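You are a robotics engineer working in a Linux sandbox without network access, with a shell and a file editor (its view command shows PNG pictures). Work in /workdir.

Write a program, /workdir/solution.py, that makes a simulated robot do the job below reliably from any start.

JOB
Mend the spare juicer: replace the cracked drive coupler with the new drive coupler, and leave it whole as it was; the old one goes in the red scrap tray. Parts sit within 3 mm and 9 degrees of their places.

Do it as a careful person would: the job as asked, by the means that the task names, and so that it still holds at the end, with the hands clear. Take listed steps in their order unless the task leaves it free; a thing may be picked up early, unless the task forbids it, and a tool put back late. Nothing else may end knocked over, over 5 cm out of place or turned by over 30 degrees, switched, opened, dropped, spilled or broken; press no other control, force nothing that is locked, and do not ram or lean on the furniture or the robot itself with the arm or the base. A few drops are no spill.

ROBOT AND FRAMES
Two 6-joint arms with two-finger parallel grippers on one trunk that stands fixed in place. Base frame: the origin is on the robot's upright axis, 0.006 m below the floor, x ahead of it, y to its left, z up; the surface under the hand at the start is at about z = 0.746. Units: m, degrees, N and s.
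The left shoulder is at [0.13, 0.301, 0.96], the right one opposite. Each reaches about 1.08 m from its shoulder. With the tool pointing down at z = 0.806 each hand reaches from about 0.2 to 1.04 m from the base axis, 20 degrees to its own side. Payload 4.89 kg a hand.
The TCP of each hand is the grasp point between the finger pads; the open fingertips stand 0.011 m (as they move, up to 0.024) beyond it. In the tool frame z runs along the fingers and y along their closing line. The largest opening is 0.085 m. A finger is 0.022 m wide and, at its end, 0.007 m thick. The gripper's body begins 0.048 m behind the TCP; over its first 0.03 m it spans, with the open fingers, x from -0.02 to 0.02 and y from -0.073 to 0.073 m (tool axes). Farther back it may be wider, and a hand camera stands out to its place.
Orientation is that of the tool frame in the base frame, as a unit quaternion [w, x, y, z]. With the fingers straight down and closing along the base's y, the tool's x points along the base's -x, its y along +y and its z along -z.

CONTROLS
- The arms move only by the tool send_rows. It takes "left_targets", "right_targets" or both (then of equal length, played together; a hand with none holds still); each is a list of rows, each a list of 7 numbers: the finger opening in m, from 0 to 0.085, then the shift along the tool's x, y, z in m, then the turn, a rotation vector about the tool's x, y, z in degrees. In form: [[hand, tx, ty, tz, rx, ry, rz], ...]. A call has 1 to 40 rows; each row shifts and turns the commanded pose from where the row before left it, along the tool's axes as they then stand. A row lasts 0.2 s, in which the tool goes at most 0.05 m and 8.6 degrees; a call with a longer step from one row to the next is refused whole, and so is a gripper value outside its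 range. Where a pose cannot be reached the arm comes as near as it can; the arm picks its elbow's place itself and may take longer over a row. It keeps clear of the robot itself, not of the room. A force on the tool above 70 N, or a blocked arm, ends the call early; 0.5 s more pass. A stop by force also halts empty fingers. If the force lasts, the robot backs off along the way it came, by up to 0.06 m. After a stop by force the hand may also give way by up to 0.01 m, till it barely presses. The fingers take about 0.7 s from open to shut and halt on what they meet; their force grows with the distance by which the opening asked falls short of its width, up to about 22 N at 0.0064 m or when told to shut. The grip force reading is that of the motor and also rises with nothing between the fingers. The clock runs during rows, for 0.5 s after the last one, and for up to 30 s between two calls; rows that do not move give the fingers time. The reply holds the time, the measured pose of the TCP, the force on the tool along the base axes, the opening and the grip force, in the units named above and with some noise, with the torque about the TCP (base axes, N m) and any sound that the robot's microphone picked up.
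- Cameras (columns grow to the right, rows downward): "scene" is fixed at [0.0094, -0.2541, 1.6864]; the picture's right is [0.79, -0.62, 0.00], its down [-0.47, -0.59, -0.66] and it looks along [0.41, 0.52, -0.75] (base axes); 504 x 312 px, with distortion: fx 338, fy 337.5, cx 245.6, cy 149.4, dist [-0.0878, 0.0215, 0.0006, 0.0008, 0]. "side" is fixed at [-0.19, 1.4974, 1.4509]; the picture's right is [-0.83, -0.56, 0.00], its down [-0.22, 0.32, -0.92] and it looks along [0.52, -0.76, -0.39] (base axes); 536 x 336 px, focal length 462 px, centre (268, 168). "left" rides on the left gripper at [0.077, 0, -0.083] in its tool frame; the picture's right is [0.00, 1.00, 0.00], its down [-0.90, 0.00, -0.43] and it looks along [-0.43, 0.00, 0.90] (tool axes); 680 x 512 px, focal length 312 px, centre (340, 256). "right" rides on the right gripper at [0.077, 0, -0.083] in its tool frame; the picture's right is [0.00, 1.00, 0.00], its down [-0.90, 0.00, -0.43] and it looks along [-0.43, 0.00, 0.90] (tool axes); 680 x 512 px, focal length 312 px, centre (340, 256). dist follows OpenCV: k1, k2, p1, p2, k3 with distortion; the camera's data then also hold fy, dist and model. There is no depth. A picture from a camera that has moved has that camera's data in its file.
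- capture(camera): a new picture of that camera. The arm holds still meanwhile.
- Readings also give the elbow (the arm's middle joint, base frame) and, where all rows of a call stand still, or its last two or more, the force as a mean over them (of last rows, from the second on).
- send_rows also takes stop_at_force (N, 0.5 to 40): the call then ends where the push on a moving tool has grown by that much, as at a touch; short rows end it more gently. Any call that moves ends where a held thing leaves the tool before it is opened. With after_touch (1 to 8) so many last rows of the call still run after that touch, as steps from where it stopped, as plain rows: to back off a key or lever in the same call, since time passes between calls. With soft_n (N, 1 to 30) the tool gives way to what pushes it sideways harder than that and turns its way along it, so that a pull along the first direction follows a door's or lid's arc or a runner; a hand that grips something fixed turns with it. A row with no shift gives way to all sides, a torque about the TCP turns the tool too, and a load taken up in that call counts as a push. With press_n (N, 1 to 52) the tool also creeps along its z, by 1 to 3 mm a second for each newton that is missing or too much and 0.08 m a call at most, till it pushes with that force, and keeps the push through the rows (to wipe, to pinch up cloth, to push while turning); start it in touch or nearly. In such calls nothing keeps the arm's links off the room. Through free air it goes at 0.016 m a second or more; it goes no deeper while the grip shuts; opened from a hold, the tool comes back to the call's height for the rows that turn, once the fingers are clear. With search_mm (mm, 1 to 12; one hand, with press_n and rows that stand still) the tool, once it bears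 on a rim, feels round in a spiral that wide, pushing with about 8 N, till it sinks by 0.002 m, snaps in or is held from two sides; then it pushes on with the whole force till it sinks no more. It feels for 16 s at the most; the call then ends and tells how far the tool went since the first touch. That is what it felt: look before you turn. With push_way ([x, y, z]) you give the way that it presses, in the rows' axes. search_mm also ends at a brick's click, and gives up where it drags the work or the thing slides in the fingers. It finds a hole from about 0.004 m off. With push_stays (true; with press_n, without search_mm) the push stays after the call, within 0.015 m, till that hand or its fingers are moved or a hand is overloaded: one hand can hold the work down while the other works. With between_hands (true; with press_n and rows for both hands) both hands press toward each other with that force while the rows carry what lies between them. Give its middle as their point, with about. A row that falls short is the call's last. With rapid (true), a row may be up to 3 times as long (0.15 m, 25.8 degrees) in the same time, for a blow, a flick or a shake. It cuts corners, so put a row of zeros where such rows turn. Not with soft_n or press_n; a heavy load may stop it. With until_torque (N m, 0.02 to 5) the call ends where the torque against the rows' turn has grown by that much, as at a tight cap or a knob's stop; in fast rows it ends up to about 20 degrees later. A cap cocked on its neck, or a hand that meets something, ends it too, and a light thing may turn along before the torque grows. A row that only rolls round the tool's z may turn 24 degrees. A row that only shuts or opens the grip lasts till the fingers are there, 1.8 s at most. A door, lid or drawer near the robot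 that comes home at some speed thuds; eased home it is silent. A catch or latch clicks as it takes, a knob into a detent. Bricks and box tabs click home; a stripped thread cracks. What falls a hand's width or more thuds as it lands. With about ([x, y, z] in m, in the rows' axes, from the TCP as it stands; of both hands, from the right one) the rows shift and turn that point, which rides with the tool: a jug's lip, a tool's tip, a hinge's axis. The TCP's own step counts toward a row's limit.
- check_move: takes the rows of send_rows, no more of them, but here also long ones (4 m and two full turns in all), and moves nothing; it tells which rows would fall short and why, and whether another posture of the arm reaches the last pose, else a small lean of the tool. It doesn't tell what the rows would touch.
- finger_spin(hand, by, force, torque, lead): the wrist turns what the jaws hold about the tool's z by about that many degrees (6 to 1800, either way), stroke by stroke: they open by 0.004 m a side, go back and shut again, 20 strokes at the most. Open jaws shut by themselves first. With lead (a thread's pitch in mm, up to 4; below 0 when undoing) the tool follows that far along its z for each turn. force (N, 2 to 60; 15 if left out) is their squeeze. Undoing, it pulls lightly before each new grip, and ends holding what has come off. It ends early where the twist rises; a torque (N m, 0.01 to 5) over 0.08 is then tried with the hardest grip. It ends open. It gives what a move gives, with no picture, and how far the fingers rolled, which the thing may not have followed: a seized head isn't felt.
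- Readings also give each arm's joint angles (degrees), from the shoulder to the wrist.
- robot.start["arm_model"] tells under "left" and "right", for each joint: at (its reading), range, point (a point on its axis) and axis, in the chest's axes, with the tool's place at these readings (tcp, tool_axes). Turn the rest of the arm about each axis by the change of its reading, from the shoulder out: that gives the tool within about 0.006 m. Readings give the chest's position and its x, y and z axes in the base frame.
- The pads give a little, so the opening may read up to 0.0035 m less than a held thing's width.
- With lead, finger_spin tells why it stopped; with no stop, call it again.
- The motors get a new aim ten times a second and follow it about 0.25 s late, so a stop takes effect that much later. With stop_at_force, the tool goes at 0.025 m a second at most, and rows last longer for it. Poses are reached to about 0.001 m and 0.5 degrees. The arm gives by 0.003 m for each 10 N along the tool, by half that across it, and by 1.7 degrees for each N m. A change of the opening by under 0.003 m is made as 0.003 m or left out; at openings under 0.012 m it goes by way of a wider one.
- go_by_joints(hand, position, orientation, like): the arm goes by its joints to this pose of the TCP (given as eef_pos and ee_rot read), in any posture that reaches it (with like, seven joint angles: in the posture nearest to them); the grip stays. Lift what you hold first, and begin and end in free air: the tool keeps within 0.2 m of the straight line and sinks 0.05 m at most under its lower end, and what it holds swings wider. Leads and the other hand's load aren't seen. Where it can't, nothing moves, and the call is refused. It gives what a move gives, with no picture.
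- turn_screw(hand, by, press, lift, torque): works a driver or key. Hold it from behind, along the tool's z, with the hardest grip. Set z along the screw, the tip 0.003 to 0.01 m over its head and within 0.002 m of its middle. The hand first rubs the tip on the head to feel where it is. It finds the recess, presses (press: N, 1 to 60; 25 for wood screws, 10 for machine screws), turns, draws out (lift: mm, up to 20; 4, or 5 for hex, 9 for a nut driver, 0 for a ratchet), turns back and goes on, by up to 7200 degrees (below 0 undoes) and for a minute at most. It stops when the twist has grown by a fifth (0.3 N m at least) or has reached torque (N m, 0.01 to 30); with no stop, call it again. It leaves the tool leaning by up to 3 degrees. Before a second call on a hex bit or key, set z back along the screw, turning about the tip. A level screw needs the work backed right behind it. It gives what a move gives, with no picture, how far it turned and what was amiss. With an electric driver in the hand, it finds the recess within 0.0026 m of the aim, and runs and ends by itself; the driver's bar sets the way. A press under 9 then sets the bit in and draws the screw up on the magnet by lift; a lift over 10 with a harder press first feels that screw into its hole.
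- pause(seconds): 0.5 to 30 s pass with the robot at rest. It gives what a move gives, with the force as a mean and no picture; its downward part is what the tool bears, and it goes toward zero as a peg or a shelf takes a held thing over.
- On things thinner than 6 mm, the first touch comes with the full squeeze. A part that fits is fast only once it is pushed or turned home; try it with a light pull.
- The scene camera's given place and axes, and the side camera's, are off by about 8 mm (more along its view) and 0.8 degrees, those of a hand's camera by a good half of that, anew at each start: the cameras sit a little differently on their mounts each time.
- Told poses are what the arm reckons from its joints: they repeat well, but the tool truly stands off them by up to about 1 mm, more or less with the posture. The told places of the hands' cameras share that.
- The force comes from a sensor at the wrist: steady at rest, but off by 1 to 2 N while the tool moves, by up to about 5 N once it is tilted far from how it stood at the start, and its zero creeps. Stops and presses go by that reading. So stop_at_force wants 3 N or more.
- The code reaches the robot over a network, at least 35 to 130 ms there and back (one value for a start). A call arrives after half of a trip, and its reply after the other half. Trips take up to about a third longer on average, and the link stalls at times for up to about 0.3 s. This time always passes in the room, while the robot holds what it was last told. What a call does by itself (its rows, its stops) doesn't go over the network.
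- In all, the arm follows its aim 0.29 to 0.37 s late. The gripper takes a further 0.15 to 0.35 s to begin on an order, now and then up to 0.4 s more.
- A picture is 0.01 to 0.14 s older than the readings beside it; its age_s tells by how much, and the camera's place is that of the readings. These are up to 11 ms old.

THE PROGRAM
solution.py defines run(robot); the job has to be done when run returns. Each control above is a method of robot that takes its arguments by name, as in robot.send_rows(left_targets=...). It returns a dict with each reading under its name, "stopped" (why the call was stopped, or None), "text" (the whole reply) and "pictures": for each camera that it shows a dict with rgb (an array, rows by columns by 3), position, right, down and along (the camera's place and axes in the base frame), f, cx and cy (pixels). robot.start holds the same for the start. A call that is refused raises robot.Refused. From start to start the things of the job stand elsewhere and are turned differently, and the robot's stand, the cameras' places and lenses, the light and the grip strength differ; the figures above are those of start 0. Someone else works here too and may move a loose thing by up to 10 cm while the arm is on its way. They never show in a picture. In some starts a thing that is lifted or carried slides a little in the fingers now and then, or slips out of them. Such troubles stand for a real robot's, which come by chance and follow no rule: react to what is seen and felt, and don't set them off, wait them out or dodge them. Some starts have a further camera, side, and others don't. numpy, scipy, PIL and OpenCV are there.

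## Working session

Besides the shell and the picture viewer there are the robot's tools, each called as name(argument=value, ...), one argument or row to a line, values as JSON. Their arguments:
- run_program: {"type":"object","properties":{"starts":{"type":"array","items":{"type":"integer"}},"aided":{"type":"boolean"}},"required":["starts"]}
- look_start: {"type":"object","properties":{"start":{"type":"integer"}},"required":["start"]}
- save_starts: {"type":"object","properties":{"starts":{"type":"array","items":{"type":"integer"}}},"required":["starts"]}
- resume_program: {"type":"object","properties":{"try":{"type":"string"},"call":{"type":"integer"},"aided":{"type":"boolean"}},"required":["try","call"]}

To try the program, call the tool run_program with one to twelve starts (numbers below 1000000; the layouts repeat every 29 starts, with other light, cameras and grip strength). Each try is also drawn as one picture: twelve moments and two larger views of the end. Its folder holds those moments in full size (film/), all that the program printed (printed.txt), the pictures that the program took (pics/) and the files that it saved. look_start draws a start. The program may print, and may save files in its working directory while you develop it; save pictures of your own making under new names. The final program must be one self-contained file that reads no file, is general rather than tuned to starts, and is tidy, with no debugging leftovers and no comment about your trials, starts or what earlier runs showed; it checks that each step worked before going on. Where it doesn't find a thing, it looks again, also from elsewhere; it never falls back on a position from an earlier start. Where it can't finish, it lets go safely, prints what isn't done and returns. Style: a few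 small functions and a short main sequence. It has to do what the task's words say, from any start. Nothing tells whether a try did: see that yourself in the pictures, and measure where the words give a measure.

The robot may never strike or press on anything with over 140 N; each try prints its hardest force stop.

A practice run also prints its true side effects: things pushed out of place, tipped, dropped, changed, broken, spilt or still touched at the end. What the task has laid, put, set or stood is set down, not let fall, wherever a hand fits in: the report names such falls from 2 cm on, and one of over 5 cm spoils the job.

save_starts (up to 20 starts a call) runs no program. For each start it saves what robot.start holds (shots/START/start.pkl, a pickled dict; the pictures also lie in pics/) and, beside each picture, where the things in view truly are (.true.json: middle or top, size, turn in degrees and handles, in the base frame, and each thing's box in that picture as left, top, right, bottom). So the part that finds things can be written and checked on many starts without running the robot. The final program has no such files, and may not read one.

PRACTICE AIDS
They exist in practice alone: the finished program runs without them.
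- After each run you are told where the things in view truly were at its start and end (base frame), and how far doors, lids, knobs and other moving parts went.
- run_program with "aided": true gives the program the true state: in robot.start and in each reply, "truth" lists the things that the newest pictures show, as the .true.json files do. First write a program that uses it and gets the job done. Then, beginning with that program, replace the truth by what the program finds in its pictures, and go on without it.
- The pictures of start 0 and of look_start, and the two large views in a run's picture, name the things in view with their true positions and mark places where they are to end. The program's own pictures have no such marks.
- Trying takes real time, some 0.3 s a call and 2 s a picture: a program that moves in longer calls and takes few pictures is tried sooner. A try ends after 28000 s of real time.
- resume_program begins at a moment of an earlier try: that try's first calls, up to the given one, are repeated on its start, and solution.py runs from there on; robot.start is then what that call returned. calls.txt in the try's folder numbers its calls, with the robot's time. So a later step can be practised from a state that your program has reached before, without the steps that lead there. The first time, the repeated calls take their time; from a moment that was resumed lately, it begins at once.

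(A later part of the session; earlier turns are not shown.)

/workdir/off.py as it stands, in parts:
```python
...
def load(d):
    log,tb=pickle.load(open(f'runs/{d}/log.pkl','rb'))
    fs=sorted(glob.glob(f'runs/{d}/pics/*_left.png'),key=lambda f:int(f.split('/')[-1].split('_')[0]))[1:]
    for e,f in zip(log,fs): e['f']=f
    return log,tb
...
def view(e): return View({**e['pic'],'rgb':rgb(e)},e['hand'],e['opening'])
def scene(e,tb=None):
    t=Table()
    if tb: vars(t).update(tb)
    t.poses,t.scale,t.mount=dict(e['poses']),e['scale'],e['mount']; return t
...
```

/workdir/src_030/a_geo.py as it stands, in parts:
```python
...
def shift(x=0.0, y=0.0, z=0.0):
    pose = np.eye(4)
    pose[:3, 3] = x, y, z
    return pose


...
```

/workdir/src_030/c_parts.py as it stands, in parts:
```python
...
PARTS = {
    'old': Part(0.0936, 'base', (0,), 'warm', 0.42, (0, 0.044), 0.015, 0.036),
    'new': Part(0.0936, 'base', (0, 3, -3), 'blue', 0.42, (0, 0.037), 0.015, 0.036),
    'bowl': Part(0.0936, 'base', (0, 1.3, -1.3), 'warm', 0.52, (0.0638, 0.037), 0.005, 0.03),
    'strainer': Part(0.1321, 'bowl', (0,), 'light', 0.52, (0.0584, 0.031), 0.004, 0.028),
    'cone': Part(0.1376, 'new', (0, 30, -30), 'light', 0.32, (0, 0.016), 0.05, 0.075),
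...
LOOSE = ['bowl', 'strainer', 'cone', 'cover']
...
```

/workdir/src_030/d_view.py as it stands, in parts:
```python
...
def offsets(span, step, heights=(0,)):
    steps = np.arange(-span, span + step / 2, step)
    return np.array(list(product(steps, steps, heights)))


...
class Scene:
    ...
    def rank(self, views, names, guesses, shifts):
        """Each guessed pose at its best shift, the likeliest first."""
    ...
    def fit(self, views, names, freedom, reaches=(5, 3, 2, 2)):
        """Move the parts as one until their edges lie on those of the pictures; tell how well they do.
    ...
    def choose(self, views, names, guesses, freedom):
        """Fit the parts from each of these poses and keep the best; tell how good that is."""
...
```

```bash
cd /workdir && cat src/d_view.py src/e_table.py
```

```text
# ---------------------------------------------------------------- seeing

CELL = 0.005
GRID = np.dstack(np.mgrid[0.1:1.35:CELL, -0.6:1.1:CELL])
NO_OFFSET = np.zeros((1, 3))


def fingertip(opening):
    """How far the fingertips stand beyond the TCP."""
    return np.interp(opening, [0, 0.03, 0.05, 0.07, 0.085], [0.024, 0.0235, 0.0205, 0.016, 0.011])


def offsets(span, step, heights=(0,)):
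    steps = np.arange(-span, span + step / 2, step)
    return np.array(list(product(steps, steps, heights)))


def sample(image, pixels):
    return cv2.remap(image, np.float32(pixels), None, cv2.INTER_LINEAR)


def depth_in(cells):
    """How far each cell lies inside a region of the grid."""
    return ndimage.distance_transform_edt(cells) * CELL


class View:
    """A picture of the left hand's camera."""

    def __init__(self, picture, hand, opening):
        self.told = shift(*picture['position'])
        self.told[:3, :3] = np.transpose([picture['right'], picture['down'], picture['along']])
        self.focal, self.centre = picture['f'], np.array([picture['cx'], picture['cy']]) - 0.5
        self.hand, self.opening = hand, opening
        rgb = np.float32(picture['rgb'])
        self.tone = cv2.GaussianBlur(np.sqrt(rgb + 20), (0, 0), 0.8)
        self.log = np.log(cv2.GaussianBlur(rgb, (0, 0), 1.2) + 12)
        grey = (np.ptp(self.log, axis=2) < 0.35) & (rgb.mean(2) > 35)
        self.log -= np.percentile(self.log[grey].mean(1), 25)
        slope = (cv2.Sobel(self.tone, -1, 1, 0) + 1j * cv2.Sobel(self.tone, -1, 0, 1)) / 8
        doubled = (slope ** 2).sum(2)
        doubled /= abs(doubled) + 0.15
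        glare = ndimage.binary_erosion(rgb.min(2) > 240)
        grain = np.dstack([doubled.real, doubled.imag, np.float32(1 - glare / 2)])
        self.grain = {blur: cv2.GaussianBlur(grain, (0, 0), blur) for blur in (0.5, 2)}

    def in_fingers(self, points):
        x, y, z = np.moveaxis(apply(inv(self.hand), points), -1, 0)
        back, out = z + fingertip(self.opening), abs(y) - self.opening / 2
        return ((back > -0.002) & (abs(x) < 0.013 + 0.15 * back) & (out < 0.011 + 0.7 * back)
                & (out > -0.001 - np.maximum(back - 0.045, 0)))

    def nearest_edges(self, pixels, normals, reach):
        """Offset along each normal to the likeliest edge of the picture, and its weight."""
        steps = np.arange(-reach - 1.5, reach + 1.6, 0.5)
        line = sample(self.tone, pixels[:, None] + steps[:, None] * normals[:, None])
        slope = norm(line[:, 2:] - line[:, :-2], axis=2)
        before, peak, after = slope[:, :-2], slope[:, 1:-1], slope[:, 2:]
        offset = steps[2:-2] + 0.25 * (after - before) / (abs(2 * peak - before - after) + 1e-6)
        weight = (peak > before) * (peak >= after) * peak ** 2 / (peak ** 2 + 0.3)
        best = np.arange(len(pixels)), (weight * np.exp(-(steps[2:-2] / reach) ** 2)).argmax(1)
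        return offset[best], weight[best]


class Scene:
    """Where the parts are thought to be, how big they are and how the camera sits on its mount."""

    def __init__(self):
        self.poses, self.scale, self.mount = {}, 1.04, np.eye(4)

    def middle(self, name):
        return apply(self.poses[name], np.array([0, 0, SHAPES[name].height * self.scale / 2]))

    def span(self, name, pose):
        """Lowest and highest z of a part in this pose."""
        r, z = SHAPES[name].hull.T * self.scale
        z, r = pose[2, 3] + z * pose[2, 2], r * norm(pose[:2, 2])
        return min(z - r), max(z + r)

    def rest(self, name, pose, floor):
        return shift(z=floor - self.span(name, pose)[0]) @ pose

    def place(self, names, pose):
        """Give the first part this pose; the others go with it."""
        motion = pose @ inv(self.poses.setdefault(names[0], pose))
        self.poses.update({name: motion @ self.poses[name] for name in names})

    def project(self, view, points):
        local = apply(inv(view.told @ self.mount), points)
        return view.centre + view.focal * local[..., :2] / np.maximum(local[..., 2:], 0.001)

    def in_view(self, view, points):
        """Which points lie in the picture and not behind a finger."""
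        eye = (view.told @ self.mount)[:3, 3]
        seen = (abs(self.project(view, points) - view.centre) < view.centre - 6).all(-1)
        rays = points[seen][:, None] - eye
        ways = np.minimum(np.arange(0.06, 0.16, 0.007)[:, None] / norm(rays, axis=2, keepdims=True), 1)
        seen[seen] = ~view.in_fingers(eye + rays * ways).any(1)
        return seen

    def visible(self, view, points, owner):
        """Which points of a part are hidden by nothing; the cover is clear."""
        eye = (view.told @ self.mount)[:3, 3]
        seen = self.in_view(view, points)
        for name, pose in self.poses.items():
            if (name == owner or name != 'cover') and norm((pose - self.poses[owner])[:2, 3]) < 0.15:
                start, end = (apply(inv(pose), p) / self.scale for p in (points[seen, None], eye))
                seen[seen] = ~SHAPES[name].holds(start + unit(end - start) * np.arange(0.0015, 0.13, 0.002)[:, None]).any(1)
        return seen

    def edges(self, view, names):
        """The visible edges of these parts, each as two close points in the base frame."""
        found = []
        for name in names:
            pose = self.poses[name]
            points, along = SHAPES[name].edges((inv(pose) @ view.told @ self.mount)[:3, 3] / self.scale)
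            pairs = apply(pose, np.stack([points, points + 0.001 * along]) * self.scale)
            found.append(pairs[:, self.visible(view, pairs[0], name)])
        return np.concatenate(found, 1)

    def trace(self, view, edges):
        """Pixels and normals of edges in the picture."""
        pixels, ahead = self.project(view, edges)
        return pixels, unit(ahead - pixels)[..., ::-1] * (1, -1)

    def match(self, views, names, shifts=NO_OFFSET, blur=0.5, doubt=20):
        """How well the parts' edges agree with the pictures (up to 1), for each shift; doubt favours many edges."""
        total, count = np.zeros(len(shifts)), doubt
        for view in views:
            edges = self.edges(view, names)
            if edges.size:
                pixels, normals = self.trace(view, edges[:, None] + shifts[:, None])
                grain = sample(view.grain[blur], pixels)
                u, v = np.moveaxis(normals, -1, 0)
                total += (grain[..., 0] * (u * u - v * v) + grain[..., 1] * 2 * u * v).sum(1)
                count += grain[..., 2].sum(1)
        return total / count

    def rank(self, views, names, guesses, shifts):
        """Each guessed pose at its best shift, the likeliest first."""
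        found = []
        for guess in guesses:
            self.place(names, guess)
            scores = self.match(views, names, shifts, blur=2)
            found.append((scores.max(), shift(*shifts[scores.argmax()]) @ guess))
        return [pose for _, pose in sorted(found, key=lambda pair: -pair[0])]

    def fit(self, views, names, freedom, reaches=(5, 3, 2, 2)):
        """Move the parts as one until their edges lie on those of the pictures; tell how well they do.

        freedom holds the expected errors of x, y, z and of the turns about the part's axes; then,
        for a calibration, those of the scale and of the camera's mount.
        """
        freedom = np.r_[freedom, np.zeros(13 - len(freedom))]
        poses, scale, mount = dict(self.poses), self.scale, self.mount
        pivot = poses[names[0]] @ shift(z=SHAPES[names[0]].height / 2)
        freedom[5] *= len(SHAPES[names[0]].straight) > 0

        def adopt(guess):
            change = np.zeros(13)
            change[freedom > 0] = guess * freedom[freedom > 0]
            grow = np.diag([1 + change[6]] * 3 + [1])
            motion = shift(*change[:3]) @ pivot @ turn(*change[3:6]) @ grow @ inv(pivot)
            self.poses.update({name: motion @ poses[name] @ inv(grow) for name in names})
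            self.scale, self.mount = scale * grow[0, 0], mount @ shift(*change[7:10]) @ turn(*change[10:])
            return motion

        def errors(guess):
            motion = adopt(guess)
            misses = [weight * np.arcsinh(2 * ((self.project(view, apply(motion, points)) - seen) * normals).sum(1))
                      for view, points, seen, normals, weight in pairs]
            return np.concatenate([*misses, 2 * guess])

        guess = np.zeros(np.count_nonzero(freedom))
        for reach in reaches:
            back, pairs = inv(adopt(guess)), []
            for view in views:
                edges = self.edges(view, names)
                if edges.size:
                    pixels, normals = self.trace(view, edges)
                    offset, weight = view.nearest_edges(pixels, normals, reach)
                    pairs.append((view, apply(back, edges[0]), pixels + offset[:, None] * normals, normals, weight))
            guess = least_squares(errors, guess, max_nfev=8).x
        adopt(guess)
        return self.match(views, names)[0]

    def choose(self, views, names, guesses, freedom):
        """Fit the parts from each of these poses and keep the best; tell how good that is."""
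        found = [(0, self.poses.get(names[0], shift()))]
        for guess in guesses:
            self.place(names, guess)
            found.append((self.fit(views, names, freedom), self.poses[names[0]]))
        score, pose = max(found, key=lambda pair: pair[0])
        self.place(names, pose)
        if names[0] in PERIODS:
            self.find_turn(views, names[0])
            score = self.fit(views, names, freedom)
        return score

    def calibrate(self, near, far):
        """From pictures of the whole juicer: its pose and size, and the camera's place on its mount."""
        rough, names = self.poses['strainer'], ['strainer', 'cover', 'bowl']
        rows, values = [np.diag([0, 0, 0, 0.2, 0.2, 0.2, 0.04])], [np.zeros(7)]
        self.assemble(rough)
        for view in near:
            guesses = [shift(z=z) @ rough for z in np.arange(-0.04, 0.041, 0.004)]
            self.choose([view], names, self.rank([view], names, guesses, offsets(0.036, 0.002))[:3], [0.01] * 3)
            seen = self.poses['strainer'][:3, 3]
            rows.append(np.c_[np.eye(3), -view.told[:3, :3], view.told[:3, 3] - seen])
            values.append(seen)
        answer = np.linalg.lstsq(np.vstack(rows), np.concatenate(values), rcond=None)[0]
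        self.mount, self.scale = shift(*answer[3:6]), self.scale * (1 + answer[6])
        self.assemble(shift(*answer[:3]))
        freedom = [0.01] * 3 + [0, 0, 5, 0.03] + [0.01] * 3 + [0.6] * 3
        self.fit(near + far, WHOLE, freedom)
        self.find_turn(near, 'bowl')
        self.assemble(shift(*self.poses['strainer'][:3, 3]) @ turn(z=yaw(self.poses['bowl'])))
        for _ in range(6):
            scale, score = self.scale, self.fit(near + far, WHOLE, freedom)
            if abs(self.scale - scale) < 0.002:
                break
        return score > 0.38 and all(self.match([view], WHOLE) > 0.3 for view in near) and 0.88 < self.scale < 1.2

    def find_turn(self, views, name):
        """Turn a part to where the pictures show its spout or its ribs, if they do."""
        period, scores = PERIODS[name], []
        guesses = [self.poses[name] @ turn(z=wrap(angle, period)) for angle in range(period)]
        for guess in guesses:
            self.poses[name] = guess
            scores.append(self.match(views, [name], doubt=1000)[0])
        self.poses[name] = guesses[np.argmax(scores) if max(scores) > scores[0] + 0.008 else 0]

    def assemble(self, strainer):
        """The whole juicer round a strainer in this pose."""
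        base = strainer @ shift(z=-PARTS['strainer'].seat * self.scale)
        self.poses = {'base': base, **{name: base @ shift(z=PARTS[name].seat * self.scale) for name in WHOLE[1:]}}


class Table(Scene):
    """The scene with the table top: what is bare, what stands tall on it and where the tray is."""

    def __init__(self):
        super().__init__()
        self.level, self.white, self.tray = 0.746, np.zeros(3), None
        self.top, self.bare, self.tall = (np.full(GRID.shape[:2], value) for value in (True, False, False))

    def flat(self, view, image, height=0.0):
        """An image laid out on the grid at this height over the table; nan where the view doesn't reach."""
        points = np.dstack([GRID, np.full(GRID.shape[:2], self.level + height)])
        cells = sample(image, self.project(view, points))
        cells[~self.in_view(view, points) | (unit(view.told[:3, 3] - points)[..., 2] < 0.5)] = np.nan
        return cells

    def coloured(self, logs, colour):
        r, g, b = np.moveaxis(logs - self.white, -1, 0)
        return {'light': (b + g > 1) & (r - b < 0.35), 'blue': b - r > 0.3, 'warm': (r - b > 0.3) & (g - b > 0.1),
                'red': (r - g > 0.15) & (g - b < r - g)}[colour]

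    def mostly(self, logs, colour):
        """The cells that have this colour in most of the views that show them."""
        return self.coloured(logs, colour).sum(0) > np.isfinite(logs[..., 0]).sum(0) / 2

    def chart(self, views):
        """Tell the bare table by its being smooth and of the colour that surrounds the juicer."""
        self.level, apart = self.poses['base'][2, 3], norm(GRID - self.poses['base'][:2, 3], axis=2)
        ring, cells = abs(apart - 0.13) < 0.03, []
        for view in views:
            slope = np.hypot(cv2.Sobel(view.log, -1, 1, 0), cv2.Sobel(view.log, -1, 0, 1)).max(2) / 8
            image = np.dstack([view.log, cv2.dilate(slope, None)])
            cells.append(self.flat(view, image))
            cells[-1][self.behind(view, 'base', 1.3) | self.behind(view, 'strainer', 1.3)] = np.nan
        logs, slopes = np.array(cells)[..., :3], np.array(cells)[..., 3]
        hues = logs - logs.mean(3, keepdims=True)
        self.white = np.nanmedian(hues[:, ring], axis=(0, 1))
        plain = np.zeros_like(ring)
        for like in (norm(hues - self.white, axis=3) < 0.13) & (slopes < 0.06) & (logs.mean(3) < 0.5):
            like = ndimage.binary_opening(like, iterations=2)
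            plain |= ndimage.binary_propagation(depth_in(like) > 0.06, mask=like)
        labels = ndimage.label(plain)[0]
        self.bare = labels == np.bincount(labels[ring & plain], minlength=1).argmax()
        hull = cv2.convexHull(cv2.findNonZero(np.uint8(self.bare)))
        self.top = cv2.fillConvexPoly(np.uint8(self.bare), hull, 1) > 0
        taken = ~self.bare & (apart > 0.1) & (self.top | self.mostly(logs, 'light') & (depth_in(~self.top) < 0.15))
        broad = depth_in(depth_in(~taken) < 0.015) > 0.075
        self.tall = (depth_in(~broad) < 0.095) & ~self.bare & (apart > 0.1)

    def behind(self, view, name, size):
        """The cells that are hidden from the view by a ball round this part, so many times as wide as it."""
        eye, points = view.told[:3, 3], np.dstack([GRID, np.full(GRID.shape[:2], self.level)])
        apart = norm(np.cross(unit(points - eye), self.middle(name) - eye), axis=2)
        return apart < size * SHAPES[name].radius * self.scale

    def find_tray(self, view):
        """The tray is a red rectangle on the table."""
        red = self.coloured(self.flat(view, view.log, 0.02), 'red') & self.top
        red = ndimage.binary_opening(ndimage.binary_fill_holes(red), iterations=2)
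        for outline in cv2.findContours(np.uint8(red), cv2.RETR_EXTERNAL, cv2.CHAIN_APPROX_NONE)[0]:
            middle, sides, _ = cv2.minAreaRect(outline)
            middle = GRID[0, 0] + np.flip(middle) * CELL
            if (0.075 < min(sides) * CELL and max(sides) * CELL < 0.2 and norm(middle - self.middle('bowl')[:2]) > 0.11
                    and cv2.contourArea(outline) > 0.8 * np.prod(sides)):
                self.tray, self.tall = middle, self.tall & (norm(GRID - middle, axis=2) > 0.13)
                return True
        return False

    def in_tray(self, name):
        return self.tray is not None and norm(self.middle(name)[:2] - self.tray) < 0.04

    def obstacles(self, but=None):
        """Upright cylinders (x, y, radius, top) round all that stands on the table."""
        found = [(0, 0, 9, self.level)] + [(*cell, 0.01, self.level + 0.31) for cell in GRID[::4, ::4][self.tall[::4, ::4]]]
        if self.tray is not None:
            found.append((*self.tray, 0.095, self.level + 0.035))
        for name, pose in self.poses.items():
            if name != but:
                radius = 0.035 if tilt(pose) > 45 else SHAPES[name].profile[:, 0].max()
                found.append((*self.middle(name)[:2], radius * self.scale, self.span(name, pose)[1]))
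                if name == 'bowl':
                    x, y, z = apply(pose, SPOUT * self.scale)
                    found.append((x, y, 0.018, z))
        return np.array(found)

    def likely(self, views, names, postures, height, where=True):
        """Poses in which the parts may be, the likeliest first, wherever the table shows their colour."""
        logs = np.array([self.flat(view, view.log, height) for view in views])
        for (view, cells), name in product(zip(views, logs), set(self.poses) - set(names)):
            cells[self.behind(view, name, 1.05)] = np.nan
        votes = ndimage.binary_erosion(self.mostly(logs, PARTS[names[0]].colour)) & self.top & ~self.tall & where
        tiles = np.unique(np.round(GRID[votes] / 0.06), axis=0) * 0.06
        poses = self.rank(views, names, [shift(*tile) @ pose for tile in tiles for pose in postures], offsets(0.036, 0.004))
        return [pose for pose in poses if norm(GRID[votes] - pose[:2, 3], axis=1).min() < 0.03]
```

```bash
cd /workdir && cat src/f_arm.py src/z_debug.py build.py drop_seat.py ed.py; cat rep.py
```

```text
# ---------------------------------------------------------------- moving

OPEN = 0.085
FLIP = np.diag([1.0, -1, -1, 1])


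class Arm:
    """One arm. In its hand's frame z points from the TCP to the wrist, and x to the camera."""

    def __init__(self, robot, side):
        self.robot, self.side, self.reply, self.grip = robot, side, robot.start, OPEN
        self.shoulder = np.add(robot.start['chest position'], robot.start['arm_model'][side]['point'][0])

    def read(self, name):
        return np.array(self.reply[f'{self.side}_{name}'])

    def hand(self):
        pose = shift(*self.read('eef_pos'))
        pose[:3, :3] = Rotation.from_quat(np.roll(self.read('ee_rot'), -1)).as_matrix()
        return pose @ FLIP

    def facing(self, point):
        """The upright hand at this point, its camera toward the shoulder."""
        return shift(*point) @ turn(z=heading(self.shoulder[:2] - point[:2]))

    def limbs(self, hand):
        """Balls (x, y, z, radius) round the arm with its hand there, and by how much that overtaxes it."""
        outward, wrist = np.sign(self.shoulder[1]), hand[:3, 3] + 0.242 * hand[:3, 2]
        out = norm((wrist - self.shoulder)[:2])
        aside = np.degrees(np.arcsin(min(1, 0.134 / out)))
        left = turn(z=heading(wrist - self.shoulder) + outward * aside)[:3, 1]
        back = unit(np.cross(hand[:3, 2], left))
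        reach = wrist + 0.1 * back + outward * 0.134 * left - self.shoulder
        forearm = unit(np.sqrt(max(0, 0.667 - reach @ reach)) * np.cross(unit(reach), left) - reach)
        balls = [(*wrist, 0.06), (*(wrist + 0.1 * back), 0.06)]
        balls += [(*(self.shoulder + reach + way * forearm), 0.06) for way in (0, 0.08, 0.16)]
        half, tip = self.grip / 2, fingertip(self.grip)
        for x, y, z, r in [(0, half + 0.003, 0.012 - tip, 0.012), (0, half + 0.014, 0.022, 0.018), (0, 0.048, 0.062, 0.026),
                           (0, 0, 0.115, 0.045), (0, 0, 0.175, 0.045), (0.08, 0, 0.093, 0.025)]:
            balls += [(*apply(hand, np.array([x, side, z])), r) for side in {y, -y}]
        excess = [norm(reach) - 0.805, 0.145 - norm(reach), 0.24 - out, 0.29 - norm(wrist[:2]),
                  -0.95 - back @ hand[:3, 0], (tilt(hand) - 63) / 100]
        return np.array(balls), np.maximum(excess, 0).sum()

    def between(self, start, goal, step):
        """Poses from start to goal, in a swing round the shoulder that keeps the wrist within its range."""
        ends = []
        for pose in (start, goal):
            bearing = heading(pose[:3, 3] - self.shoulder) + 180
            ends.append(np.r_[split(turn(z=-bearing) @ shift(*-self.shoulder) @ pose), bearing])
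        change = ends[1] - ends[0]
        length = np.hypot(norm(change[:3]), min(ends[0][0], ends[1][0]) * np.radians(change[6]))
        count = int(max(length / step, (norm(change[3:5]) + abs(change[5] + change[6]) + 0.5 * abs(change[6])) / 7.5)) + 1
        return [shift(*self.shoulder) @ turn(z=way[6]) @ join(way) for way in np.linspace(*ends, count + 1)[1:]]

    def steps(self, path):
        """The shifts and turns that lead the tool from each pose of the hand to the next."""
        moves = [inv(a @ FLIP) @ b @ FLIP for a, b in pairwise(path)]
        return [[*move[:3, 3], *Rotation.from_matrix(move[:3, :3]).as_rotvec(degrees=True)] for move in moves]

    def targets(self, steps):
        return {f'{self.side}_targets': [[float(value) for value in (self.grip, *step)] for step in steps]}

    def reaches(self, goal):
        """Ask the robot whether the hand can get to goal from above, and back off from it."""
        way = self.between(self.hand(), shift(z=0.07) @ goal, 0.05)[::-3][::-1]
        steps = self.steps([self.hand(), *way, goal, goal @ shift(z=0.05)])
        return 'fall short' not in self.robot.check_move(**self.targets(steps))['text']

    def send(self, steps, **options):
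        """Play rows; tell why they were stopped, if they were."""
        for first in range(0, len(steps), 40):
            self.reply = self.robot.send_rows(**self.targets(steps[first:first + 40]), **options)
            if self.reply['stopped']:
                break
        return self.reply['stopped']

    def follow(self, goals, step, **options):
        path = [self.hand()]
        for goal in goals:
            path += self.between(path[-1], goal, step)
        return self.send(self.steps(path + 2 * path[-1:]), **options)

    def move(self, *goals, step=0.04):
        """Go through free air and make sure of arriving."""
        for path, tolerance in ((goals, 0.002), (goals[-1:], 0.004), (goals[-1:], 0.008)):
            stopped = self.follow(path, step)
            if stopped and (f'{self.side} hand' in stopped or 'held thing' not in stopped):
                raise Missed(stopped)
            miss = norm((self.hand() - goals[-1])[:3, 3])
            if miss < tolerance:
                return
            if miss > 0.03 and len(goals) > 1:
                break
        raise Missed(f'the {self.side} arm fell short')

    def feel(self, goal, force=4):
        """Go slowly toward goal, up to the first touch."""
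        return self.follow([goal], 0.004, stop_at_force=force)

    def press(self, force, seconds, **options):
        """Push straight down with this force."""
        down = -(self.hand() @ FLIP)[2, :3]
        self.send(np.zeros((5 * seconds, 6)), press_n=force, push_way=down.tolist(), **options)

    def fingers(self, opening):
        self.grip = opening
        self.send(np.zeros((1, 6)))




# ---- debug harness (practice builds only)
import pickle, time, traceback
np.set_printoptions(precision=1, suppress=True, linewidth=220)
_OUT = open('out.txt', 'w'); _LOG = []; _TT = {}; _M = []
_N = dict(cover='juicer cover', cone='reamer cone', strainer='pulp strainer', bowl='juicer bowl', old='cracked drive coupler', new='new drive coupler', base='spare juicer')
def _say(*a): print('%3.0f c%d' % (max(_M[0].left.reply['time'], _M[0].right.reply['time']), _M[1]), *a, file=_OUT, flush=True)
def _v(p): return split(p) * [1e3, 1e3, 1e3, 1, 1, 1]
def _err(k):
    tb = _M[0].table
    if _N[k] not in _TT or k not in tb.poses: return ''
    t = _TT[_N[k]]; h = dict(cover=.0712, cone=.0543, strainer=.0333, bowl=.0543, old=.0635, new=.0635, base=.1142)[k]
    c = apply(tb.poses[k], np.array([.0145 if k == 'bowl' else 0, 0, h / 2]) * tb.scale)
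    return 'ERR %s %s yaw %.1f tilt %.1f/%d' % (k, 1e3 * (c - t['centre']), wrap(yaw(tb.poses[k]) - t['yaw'] + 90, 360 if k in ('bowl', 'base') else 90), tilt(tb.poses[k]), t['tilt'])
def _wrap(cls, name, after=None, before=None):
    f = getattr(cls, name)
    def g(self, *a, **k):
        if before: before(self, a, k)
        r = f(self, *a, **k)
        if after: after(self, a, k, r)
        return r
    setattr(cls, name, g)
for _n in ('locate', 'pick', 'park', 'scrap', 'seat', 'search', 'recover', 'steady', 'confirm', 'grip'):
    _wrap(Mender, _n, before=lambda s, a, k, n=_n: _say('>', n, a[:1] or s.held))
_wrap(Mender, 'release', before=lambda s, a, k: s.held == 'new' and _say('   felt press [%.1f]' % (1e3 * ((s.left.hand() @ s.in_hand)[2, 3] - s.table.level - .0936 * s.table.scale))))
_wrap(Mender, 'best', lambda s, a, k, r: (lambda t: t > 0 and _say('   TROUBLE %.0f' % (1e3 * t)))(s.trouble(s.left, [r], *a[1:])[0]))
TRIES = 5
_DROPS = set()
_lower = Mender.lower
def _dropping(s, hand):
    key = s.held, 'seat' if norm((hand - s.table.poses['base'])[:2, 3]) < 0.075 else 'park'
    if key in _DROPS:
        _DROPS.remove(key); _say('DROP', *key)
        rng = np.random.default_rng(int(s.left.reply['time'] * 100))
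        s.left.move(shift(*rng.normal(0, 0.0015, 2), -0.028 if key[1] == 'park' else 0.005) @ s.left.hand() @ turn(*rng.normal(0, 2, 3)))
        s.left.fingers(PARTS[s.held].gap); s.left.send(np.zeros((3, 6))); s.left.fingers(0)
        if s.left.read('opening') < 0.002: raise Missed('it slipped in the fingers')
    return _lower(s, hand)
Mender.lower = _dropping
_wrap(Mender, '__init__', lambda s, a, k, r: _M.extend([s, 0]))
_wrap(Mender, 'recognise', lambda s, a, k, r: _say('   rec', r, _err(a[1][0])))
_wrap(Scene, 'choose', lambda s, a, k, r: _say('   fit p%d' % (len(_LOG) - 1), '+'.join(a[1]), '%.2f' % r, _v(s.poses[a[1][0]]), _err(a[1][0])))
_wrap(Scene, 'calibrate', lambda s, a, k, r: _say('calib %.3f' % s.scale, s.match(a[0] + a[1], WHOLE) * 100, _v(s.mount)))
_wrap(Mender, 'check_hold', lambda s, a, k, r: _say('   hold', _v(s.in_hand)))
_wrap(Table, 'find_tray', lambda s, a, k, r: _say('   tray', r, s.tray if s.tray is None else s.tray * 1e3, _TT.get('red scrap tray', {}).get('centre')))
_wrap(Arm, 'feel', lambda s, a, k, r: _say('   felt', s.side, 1e3 * (s.hand() - a[0])[:3, 3]))
_wrap(Arm, 'send', lambda s, a, k, r: _say('     ', s.side[0], len(a[0]), _v(s.hand()), 'F', s.read('force'), 'o %.1f' % (1e3 * s.read('opening')), s.read('grip_force'), (r or '')[:80],
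      [l for l in s.reply['text'].split('\n') if not l.startswith(('left', 'right', 'time', 'chest', 'stopped'))] or ''))
class _Spy:
    def __init__(s, robot): s.r, s.start, s.Refused = robot, robot.start, robot.Refused
    def send_rows(s, **k): _M[1] += 1; return s.r.send_rows(**k)
    def check_move(s, **k):
        _M[1] += 1; r = s.r.check_move(**k)
        if "short" in r["text"]: _say("   NOREACH", r["text"][r["text"].find("(") + 1:][:60])
        return r
    def capture(s, **k):
        _M[1] += 1; r = s.r.capture(**k); _TT.update({t['name']: t for t in r.get('truth') or []}); m = _M[0]
        p = dict(r['pictures']['left']); p.pop('rgb')
        _LOG.append(dict(pic=p, hand=m.left.hand(), opening=m.left.read('opening'), truth=dict(_TT), poses=dict(m.table.poses), scale=m.table.scale, mount=m.table.mount, held=m.held, in_hand=m.in_hand, stack=list(m.stack)))
        return r
_run = run
def run(robot):
    try: _run(_Spy(robot))
    except Failed as e: print('FAILED', e)
    except Exception: print(traceback.format_exc()[-500:])
    finally:
        _say('cpu', time.process_time()); pickle.dump((_LOG, vars(_M[0].table)), open('log.pkl', 'wb'))
import glob,sys,dims,textwrap
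def fmt(rows): return '['+', '.join('('+',\0'.join('%g'%round(float(v),1) for v in r)+')' for r in rows)+']'
def shape(v,head,ind,tail):
    out=textwrap.fill(head+('Reamer(' if 'cone' in head else 'Shape(')+fmt(v[0])+(',' if v[1] else ')'+tail),118,subsequent_indent=' '*(len(head)+7))
    if v[1]: out+='\n'+textwrap.fill(' '*(len(head)+6)+fmt(v[1])+')'+tail,118,subsequent_indent=' '*(len(head)+7))
    return out.replace('\0',' ')
def source(debug):
    sp=dims.specs(dims.D)
    sh=shape(sp['old'],'COUPLER = ',0,'')+"\nSHAPES = {\n    'old': COUPLER,\n    'new': COUPLER,\n"+'\n'.join(shape(v,"    '%s': "%k,4,',') for k,v in sp.items() if k not in('old','new'))+'\n}'
    return ''.join(open(f).read() for f in sorted(glob.glob('/workdir/src/*.py')) if debug or 'z_' not in f).replace('@SHAPES@',sh)
if __name__=='__main__':
    s=source('clean' not in sys.argv)+''.join(open(f).read() for f in sys.argv[1:] if f.endswith('.py')); compile(s,'solution.py','exec'); open('/workdir/solution.py','w').write(s); print(s.count('\n'),'lines')
_DROPS.update(product(LOOSE, ['seat']))
import glob
def sub(a,b,n=1):
    hits=[f for f in glob.glob('/workdir/src/*.py') if a in open(f).read()]
    assert len(hits)==1,(a,hits); s=open(hits[0]).read(); assert s.count(a)==n,(a,s.count(a)); open(hits[0],'w').write(s.replace(a,b))
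def block(a,z,b):
    hits=[f for f in glob.glob('/workdir/src/*.py') if a in open(f).read()]
    assert len(hits)==1,(a,hits); s=open(hits[0]).read(); i=s.index(a); j=s.index(z,i+len(a)) if z else len(s); open(hits[0],'w').write(s[:i]+b+s[j:])
import sys,re,glob
for d in sorted(glob.glob(f'runs/{sys.argv[1]}_*'),key=lambda d:int(d.split('start')[1].split('_')[0])):
    L=open(d+'/out.txt').read().split('\n'); o=[]; seat=None; run=[]
    def flush():
        global run
        if run: o.append(' '.join(run) if len(run)<4 else '%s..(%d)..%s'%(run[0],len(run),run[-1]))
        run=[]
    for i,l in enumerate(L):
        m=re.search(r'> (\w+) \(?\'?(\w+)',l)
        if m:
            flush(); seat=m[1]=='seat'
            if seat: o.append('|'+m[2][:3])
            if m[1] in('recover','search') and int(l.split()[1][1:])>20 and i<len(L)-8: o.append('<%s %s %s>'%(m[1][:3],m[2][:3],l.split()[1]))
        if seat and 'felt' in l: run.append(l.replace(']',' ').replace('[',' ').split()[-1])
        if 'TROUBLE' in l and int(l.split()[-1])>3: o.append('T'+l.split()[-1])
        if 'DROP' in l: o.append(l[l.index('DROP'):])
        if "['" in l and not any(l[l.index("['"):] in x for x in o): o.append(l.split()[1]+l[l.index("['"):])
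    last={}
    for l in L:
        m=re.search(r'fit p\d+ (\w+)\S* (\S+) .*ERR \w+ \[(.*)\] yaw (\S+) tilt (\S+)',l)
        if m: last[m[1]]='%s:%s/%.1f'%(m[1][:3],m[2][1:],max(abs(float(v)) for v in m[3].split()))
    low={}
    for l,n in zip(L,L[1:]):
        m=re.search(r'fit p\d+ (\w+)\S* (\S+) ',l)
        if m and ('rec' in n or 'hold' in n): k=m[1][:3]+('H' if 'hold' in n else ''); low[k]=min(low.get(k,1),float(m[2]))
        if 'calib' in l: low['cal']=float(l.split('[')[1].split(']')[0])/100
    if 'low' in sys.argv: last={k:'%s%d'%(k,100*v) for k,v in sorted(low.items())}
    print((d[14:]+' '+' '.join(o))[:420],'#',' '.join(last.values()) if len(sys.argv)>2 else '')
```

```bash
cd /workdir && cat off.py t39.py t25.py seg.sh x_lie.py; ls runs | tail -20; python3 rep.py 030 low
```

```text
import pickle,glob,time,build
exec(build.source(False))
np.set_printoptions(precision=2,suppress=True,linewidth=200)
N=dict(cover='juicer cover',cone='reamer cone',strainer='pulp strainer',bowl='juicer bowl',old='cracked drive coupler',new='new drive coupler',tray='red scrap tray',base='spare juicer')
H=dict(cover=.0712, cone=.0543, strainer=.0333, bowl=.0543, old=.0635, new=.0635, base=.1142)
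def load(d):
    log,tb=pickle.load(open(f'runs/{d}/log.pkl','rb'))
    fs=sorted(glob.glob(f'runs/{d}/pics/*_left.png'),key=lambda f:int(f.split('/')[-1].split('_')[0]))[1:]
    for e,f in zip(log,fs): e['f']=f
    return log,tb
def rgb(e): return cv2.imread(e['f'])[...,::-1]
def view(e): return View({**e['pic'],'rgb':rgb(e)},e['hand'],e['opening'])
def scene(e,tb=None):
    t=Table()
    if tb: vars(t).update(tb)
    t.poses,t.scale,t.mount=dict(e['poses']),e['scale'],e['mount']; return t
def true(e,k):
    t=e['truth'][N[k]]; return shift(*t['centre'])@turn(z=t['yaw']-90)@shift(-0.0145*e['scale'] if k=='bowl' else 0,0,-H[k]*e['scale']/2)
def draw(sc,v,im,names,size=500,pad=12,dots=True):
    px=sc.project(v,sc.edges(v,names)[0])
    if not len(px): px=np.array([[0,0],[680,512.]])
    c=(px.min(0)+px.max(0))/2; w=np.ptp(px,axis=0).max()+2*pad; k=size/w
    M=np.array([[k,0,size/2-k*c[0]],[0,k,size/2-k*c[1]]])
    im=cv2.warpAffine(np.ascontiguousarray(im),M,(size,size),flags=cv2.INTER_CUBIC)
    if dots:
      for p in px@M[:,:2].T+M[:,2]: cv2.circle(im,tuple(np.int32(np.round(p*16))),14,(255,0,0),-1,cv2.LINE_AA,4)
    return im
def sheet(ims,cols=4,f='pics/m.png'):
    ims=ims+[ims[0]*0]*(-len(ims)%cols); cv2.imwrite(f,np.vstack([np.hstack(ims[i:i+cols]) for i in range(0,len(ims),cols)])[...,::-1])
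def V(p): return split(p)*[1e3,1e3,1e3,1,1,1]
from off import *
import sys
ims=[]
for a in sys.argv[2:]:
    run,*idx=a.split(':'); log,tb=load(run); name=sys.argv[1]
    for ij in idx:
        es=[log[int(i)] for i in ij.split(',')]; e=es[-1]; T=scene(e,tb); vs=[view(x) for x in es]
        T.poses[name]=true(e,name); b=T.match(vs,[name],blur=2)[0]
        s=T.choose(vs,[name],[true(e,name)],[0.005,0.005,0.001,2,2,10])
        print(a,ij,'true blur2 %.2f fit %.2f'%(b,s),'rise %.0f tilt %d'%(1e3*(true(e,name)[2,3]-T.level-PARTS[name].seat*T.scale),e['truth'][N[name]]['tilt']),[round(T.match([v],[name])[0],2) for v in vs])
        ims.append(draw(T,vs[0],rgb(es[0]),['strainer'],300,dots=False))
sheet(ims,len(ims))
from off import *
import sys
log,tb=load(sys.argv[1]); sheet([cv2.resize(rgb(log[int(i)]),(453,341)) for i in sys.argv[2:]],4)
# seg.sh run from to [filter]
awk -v a=$2 -v b=$3 '{c=substr($2,2)+0} c>=a&&c<=b' runs/$1/out.txt | sed -E "s/stopped in row ([0-9]+) \((left|right) hand\): the force on the tool changed.*/TOUCH r\1/; s/\['stops so far.*//; s/base\+[a-z+]*/stack/; s/ +/ /g; s/\[ /[/g; s/^ ?[0-9]+ c/c/" | grep -E "${4:-.}" | cut -c1-150

def _lay(m, name, rng):
    m.locate(name, False); orig = Mender.grasps
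    Mender.grasps = lambda s, n: [(h, c + 100 * (abs(tilt(h) - 40) > 3)) for h, c in orig(s, n)]
    try: m.pick(name)
    finally: Mender.grasps = orig
    spot = m.table.poses[name][:2, 3]
    eased = turn(*-78 * unit(split(inv(m.in_hand))[3:5]))
    hand = m.best([(m.table.rest(name, shift(*spot) @ turn(z=rng.uniform(0, 360)) @ eased @ shift(z=-0.02), m.table.level) @ inv(m.in_hand), 0) for _ in range(16)])
    m.travel(m.left, shift(z=0.03) @ hand); m.left.feel(shift(z=-0.01) @ hand); m.release()
    _say('DROP', name, 'dir %.0f' % wrap(heading(m.table.poses[name][:, 2]) - yaw(m.left.facing(spot))))
def _run(robot):
    m = Mender(robot); m.survey(); rng = np.random.default_rng(int(m.left.reply['time'] * 100))
    m.bring('cover', m.park); m.bring('cone', m.park)
    for name in ['new', 'cone', 'new', 'cone', 'new', 'cone']:
        try: _lay(m, name, rng)
        except Missed as e: print('lay failed', e); m.recover()
        m.held or m.locate(name, True); m.bring(name, m.park)
    m.withdraw()
029_start27
029_start28
030_start20
030_start2001
030_start2002
030_start2003
030_start2005
030_start2007
030_start2008
030_start2009
030_start2010
030_start2011
030_start2017
030_start24
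031_start2004
031_start2006
031_start2012
031_start2013
031_start2014
031_start2015
20 |new 22.9 -7.2 |bow 12.6 5.9 |str 5.4 |con 7.2 |cov 6. # bas47 bow80 bowH61 cal57 con47 conH47 cov56 covH44 new73 newH56 old70 oldH56 str79 strH69
24 |new 9.4 -2.6 |bow 6. |str 5.1 |con 6.8 |cov 6.7 # bas47 bow71 bowH37 cal52 con53 conH45 cov55 covH36 new75 newH50 old65 oldH59 str74 strH75
2001 |new 5.8 -0.9 |bow 6.2 <rec Non c144> <sea str c148> |str 6. |con 6.4 |cov 6.2 # bas50 bow73 bowH64 cal61 con54 conH41 cov56 covH36 new78 newH54 old65 oldH59 str80 strH78
2002 |new 15.8 -1.1 |bow 12.3 12.9 5.5 |str 5.6 |con 6.6 |cov 5.4 # bas51 bow74 bowH62 cal59 con56 conH46 cov57 covH38 new73 newH46 old67 oldH56 str80 strH75
2003 |new 21.1 -2.4 |bow 5.2 <rec Non c146> <sea str c150> |str 5.3 |con 6.5 |cov 6.2 # bas49 bow72 bowH62 cal57 con55 conH46 cov63 covH43 new73 newH50 old59 oldH51 str79 strH75
2005 <rec cov c29> <sea cov c33> |new 23.3 -2.3 |bow 13.2 5.4 |str 5.6 |con 6.5 |cov 6.1 # bas52 bow75 bowH54 cal56 con47 conH40 cov56 covH44 new74 newH48 old57 oldH57 str79 strH69
2007 |new 5.6 -1.6 |bow 5.7 |str 5.9 |con <rec con c163> <sea con c167> <sea con c196> |con 6.3 |cov 6.4 # bas54 bow77 bowH66 cal61 con22 conH50 cov67 covH51 new76 newH57 old60 oldH56 str83 strH78
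2008 |new 16.4 -1.5 |bow 13.3 6.3 |str 5.7 |con 6.4 |cov 6. # bas53 bow75 bowH65 cal58 con53 conH47 cov63 covH46 new77 newH53 old73 oldH56 str81 strH72
2009 |new 23. -1.0 |bow 5.1 |str 4.8 |con 5.5 |cov 7.1 # bas51 bow73 bowH65 cal58 con56 conH37 cov62 covH39 new68 newH52 old67 oldH56 str76 strH76
2010 |new 15.7 -1.5 |bow 5.6 |str 5.5 |con 5.9 |cov 5.9 # bas52 bow76 bowH68 cal54 con52 conH34 cov50 covH42 new72 newH53 old71 oldH51 str75 strH77
2011 |new 24.9 -0.3 |bow 6. |str 5.8 |con 6.6 |cov 6.2 # bas49 bow73 bowH66 cal55 con51 conH40 cov57 covH41 new76 newH56 old69 oldH59 str76 strH74
2017 <rec str c55> <sea str c59> <sea new c143> |new 22.6 -3.0 |bow 5.2 |str 5. |con 7. |cov 5.9 # bas47 bow72 bowH64 cal53 con51 conH45 cov60 covH39 new74 newH49 old66 oldH48 str74 strH71
```

```bash
cd /workdir && cat > t40.py <<'E'
from off import *
import sys,os
res={}
for d in sorted(glob.glob('runs/030_*'))[:12]:
    run=os.path.basename(d); log,tb=load(run); done=set(); out=[]
    for i,e in enumerate(log):
        if e['held'] or 'base' not in e['poses'] or i<8: continue
        if norm((e['hand']-e['poses']['base'])[:2,3])>0.03: continue
        st=e['stack']; n=len([k for k in st if k in LOOSE])
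        if 'old' not in st or n==4: continue
        name=LOOSE[n]
        if name in done: continue
        done.add(name); T=scene(e,tb); v=view(e)
        g=T.poses['base']@shift(z=PARTS[name].seat*T.scale)
        gs=[g]+T.rank([v],[name],[g],offsets(0.02,0.002))[:2]
        s=T.choose([v],[name],gs,[0.005,0.005,0.001,0,0,5]); l=T.fit([v],[name],[0.005,0.005,0.004,8,8,5])
        out.append('%s %.2f/%.2f'%(name,s,l))
    print(run,*out)
E
python3 t40.py
```

```text
030_start20 cover 0.14/0.13 cone 0.14/0.16 strainer 0.27/0.28 bowl 0.16/0.16
030_start2001 cover 0.30/0.30 cone 0.18/0.20 strainer 0.37/0.42 bowl 0.12/0.18
030_start2002 cover 0.14/0.15 cone 0.10/0.11 strainer 0.36/0.43 bowl 0.13/0.13
030_start2003 cover 0.14/0.14 cone 0.06/0.03 strainer 0.35/0.43 bowl 0.10/0.16
030_start2005 cover 0.14/0.13 cone 0.11/0.14 strainer 0.30/0.35 bowl 0.09/0.12
030_start2007 cover 0.17/0.20 cone 0.18/0.19 strainer 0.34/0.44 bowl 0.17/0.20
030_start2008 cover 0.11/0.10 cone 0.12/0.10 strainer 0.30/0.31 bowl 0.11/0.13
030_start2009 cover 0.20/0.20 cone 0.10/0.09 strainer 0.36/0.44 bowl 0.20/0.20
030_start2010 cover 0.17/0.17 cone 0.22/0.19 strainer 0.29/0.37 bowl 0.17/0.18
030_start2011 cover 0.18/0.18 cone 0.07/0.14 strainer 0.30/0.28 bowl 0.11/0.16
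030_start2017 cover 0.30/0.30 cone 0.16/0.17 strainer 0.31/0.39 bowl 0.17/0.17
030_start24 cover 0.13/0.15 cone 0.07/0.09 strainer 0.34/0.42 bowl 0.14/0.14
```

```bash
cd /workdir && python3 rep.py 031; ./seg.sh 030_start2007 160 205 'fit|rec|>|felt|hold' | head -60
```

```text
2004 |new 26.3 1.1 |bow DROP bowl seat <rec bow c148> <sea bow c152> |bow 12.8 12.8 6.4 |str DROP strainer seat <rec str c194> <sea str c198> |str 5.9 |con DROP cone seat <rec con c231> <sea con c235> <rec Non c244> <sea con c247> T26 <rec Non c265> <sea con c269> <rec Non c271> <sea con c274> <rec Non c276> # 
2006 |new 24. -2.0 |bow DROP bowl seat <rec bow c146> <sea bow c150> |bow 5.7 |str DROP strainer seat <rec str c183> <sea str c187> |str 5.3 |con DROP cone seat <rec con c220> <sea con c224> |con 6.5 |cov DROP cover seat <rec cov c257> <sea cov c261> |cov 6.4 # 
2012 |new 23.4 -1.7 |bow DROP bowl seat <rec bow c141> <sea bow c145> # 
2013 |new 16.2 -0.6 |bow DROP bowl seat <rec bow c140> <sea bow c144> |bow 11.5 12.2 6.4 |str DROP strainer seat <rec str c187> <sea str c191> |str 5.9 <sea con c212> |con DROP cone seat 70.7 <rec con c231> <sea con c235> <rec Non c245> <sea con c248> <rec Non c258> <sea con c262> <rec Non c272> <sea con c275> <rec Non c285> # 
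2014 |new 22. -2.5 |bow DROP bowl seat <rec bow c141> <sea bow c145> # 
2015 |new 22.4 -2.0 |bow DROP bowl seat <rec bow c139> <sea bow c143> |bow 5.9 |str DROP strainer seat <rec str c176> <sea str c180> |str 5.8 |con DROP cone seat <rec con c213> <sea con c217> |con 6.3 |cov DROP cover seat <rec cov c250> <sea cov c254> |cov 6.4 # 
c162 fit p44 cone 0.59 [609.6 60.2 788. -0. 1.4 168.1] ERR cone [1.2 0.3 0.7] yaw 0.1 tilt 1.4/0
c162 hold [0.2 0.4 -26.4 0.4 -1.3 -0.1]
c162 > seat cone
c163 > recover cone
c167 > locate ('cone',)
c167 > search ('cone',)
c171 fit p46 cone 0.51 [702.9 117.4 787.5 94.1 90.5 -50.5] ERR cone [12.9 -9.3 0.1] yaw 34.5 tilt 130.6/103
c173 fit p47 cone 0.22 [705. 122.2 786.6 94.1 90.5 -52.1] ERR cone [15.1 -4.5 -0.8] yaw 32.9 tilt 130.6/103
c173 rec False ERR cone [12.9 -9.3 0.1] yaw 34.5 tilt 130.6/103
c175 fit p48 cone 0.50 [708. 111.9 749.1 -1.2 0.3 165.4] ERR cone [4.1 0.5 5.9] yaw -19.6 tilt 1.2/103
c177 fit p49 cone 0.26 [712.1 111.4 748.4 -0. 0. 168. ] ERR cone [8.1 -0.6 5.1] yaw -17.0 tilt 0.0/103
c177 rec False ERR cone [4.1 0.5 5.9] yaw -19.6 tilt 1.2/103
c180 fit p50 cone 0.42 [730.2 113.4 777.9 6.5 -101.1 -177.2] ERR cone [-0. -0.3 2.7] yaw -2.2 tilt 101.3/103
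c182 fit p51 cone 0.47 [728.7 113.4 776.3 6.5 -101.1 -177. ] ERR cone [-1.5 -0.3 1.1] yaw -2.0 tilt 101.3/103
c182 rec True ERR cone [-1.3 -0.3 1.3] yaw -3.2 tilt 102.5/103
c182 > pick ('cone',)
c182 > grip ('cone',)
c185 felt left [-0.3 0.2 -0.5]
c188 fit p52 cone 0.50 [728.6 113. 817. 6.1 -104.6 -178.9] ERR cone [-1.2 -0.5 0.2] yaw -2.9 tilt 104.8/103
c188 hold [-16.2 0.6 -8.7 0.8 92.4 -2.8]
c188 > park cone
c191 fit p53 cone 0.65 [550.4 30.7 832.8 -5.6 -28.5 166.5] ERR cone [0.7 0.2 2.2] yaw -0.5 tilt 29.0/28
c191 hold [-15.2 0.1 -8.7 0.5 91.5 -2.7]
c192 felt left [0.3 0.2 13.6]
c194 > confirm ('cone',)
c196 fit p54 cone 0.66 [551.6 39.2 749.3 -0. 0. 172.5] ERR cone [0.6 -0.8 2. ] yaw -0.5 tilt 0.0/0
c196 rec True ERR cone [0.6 -0.8 2. ] yaw -0.5 tilt 0.0/0
c196 > locate ('cone',)
c196 > search ('cone',)
c200 fit p56 cone 0.85 [552.5 39.9 750. 1.5 -5.1 172.7] ERR cone [-0.8 -0.8 2.7] yaw -0.3 tilt 5.3/0
c202 fit p57 cone 0.64 [551.2 39.6 749.5 0. -0. 172.5] ERR cone [0.2 -0.4 2.3] yaw -0.5 tilt 0.0/0
c202 rec True ERR cone [0.2 -0.4 2.3] yaw -0.5 tilt 0.0/0
c202 > pick ('cone',)
c202 > grip ('cone',)
c204 felt left [0.2 -0.1 -0.6]
```

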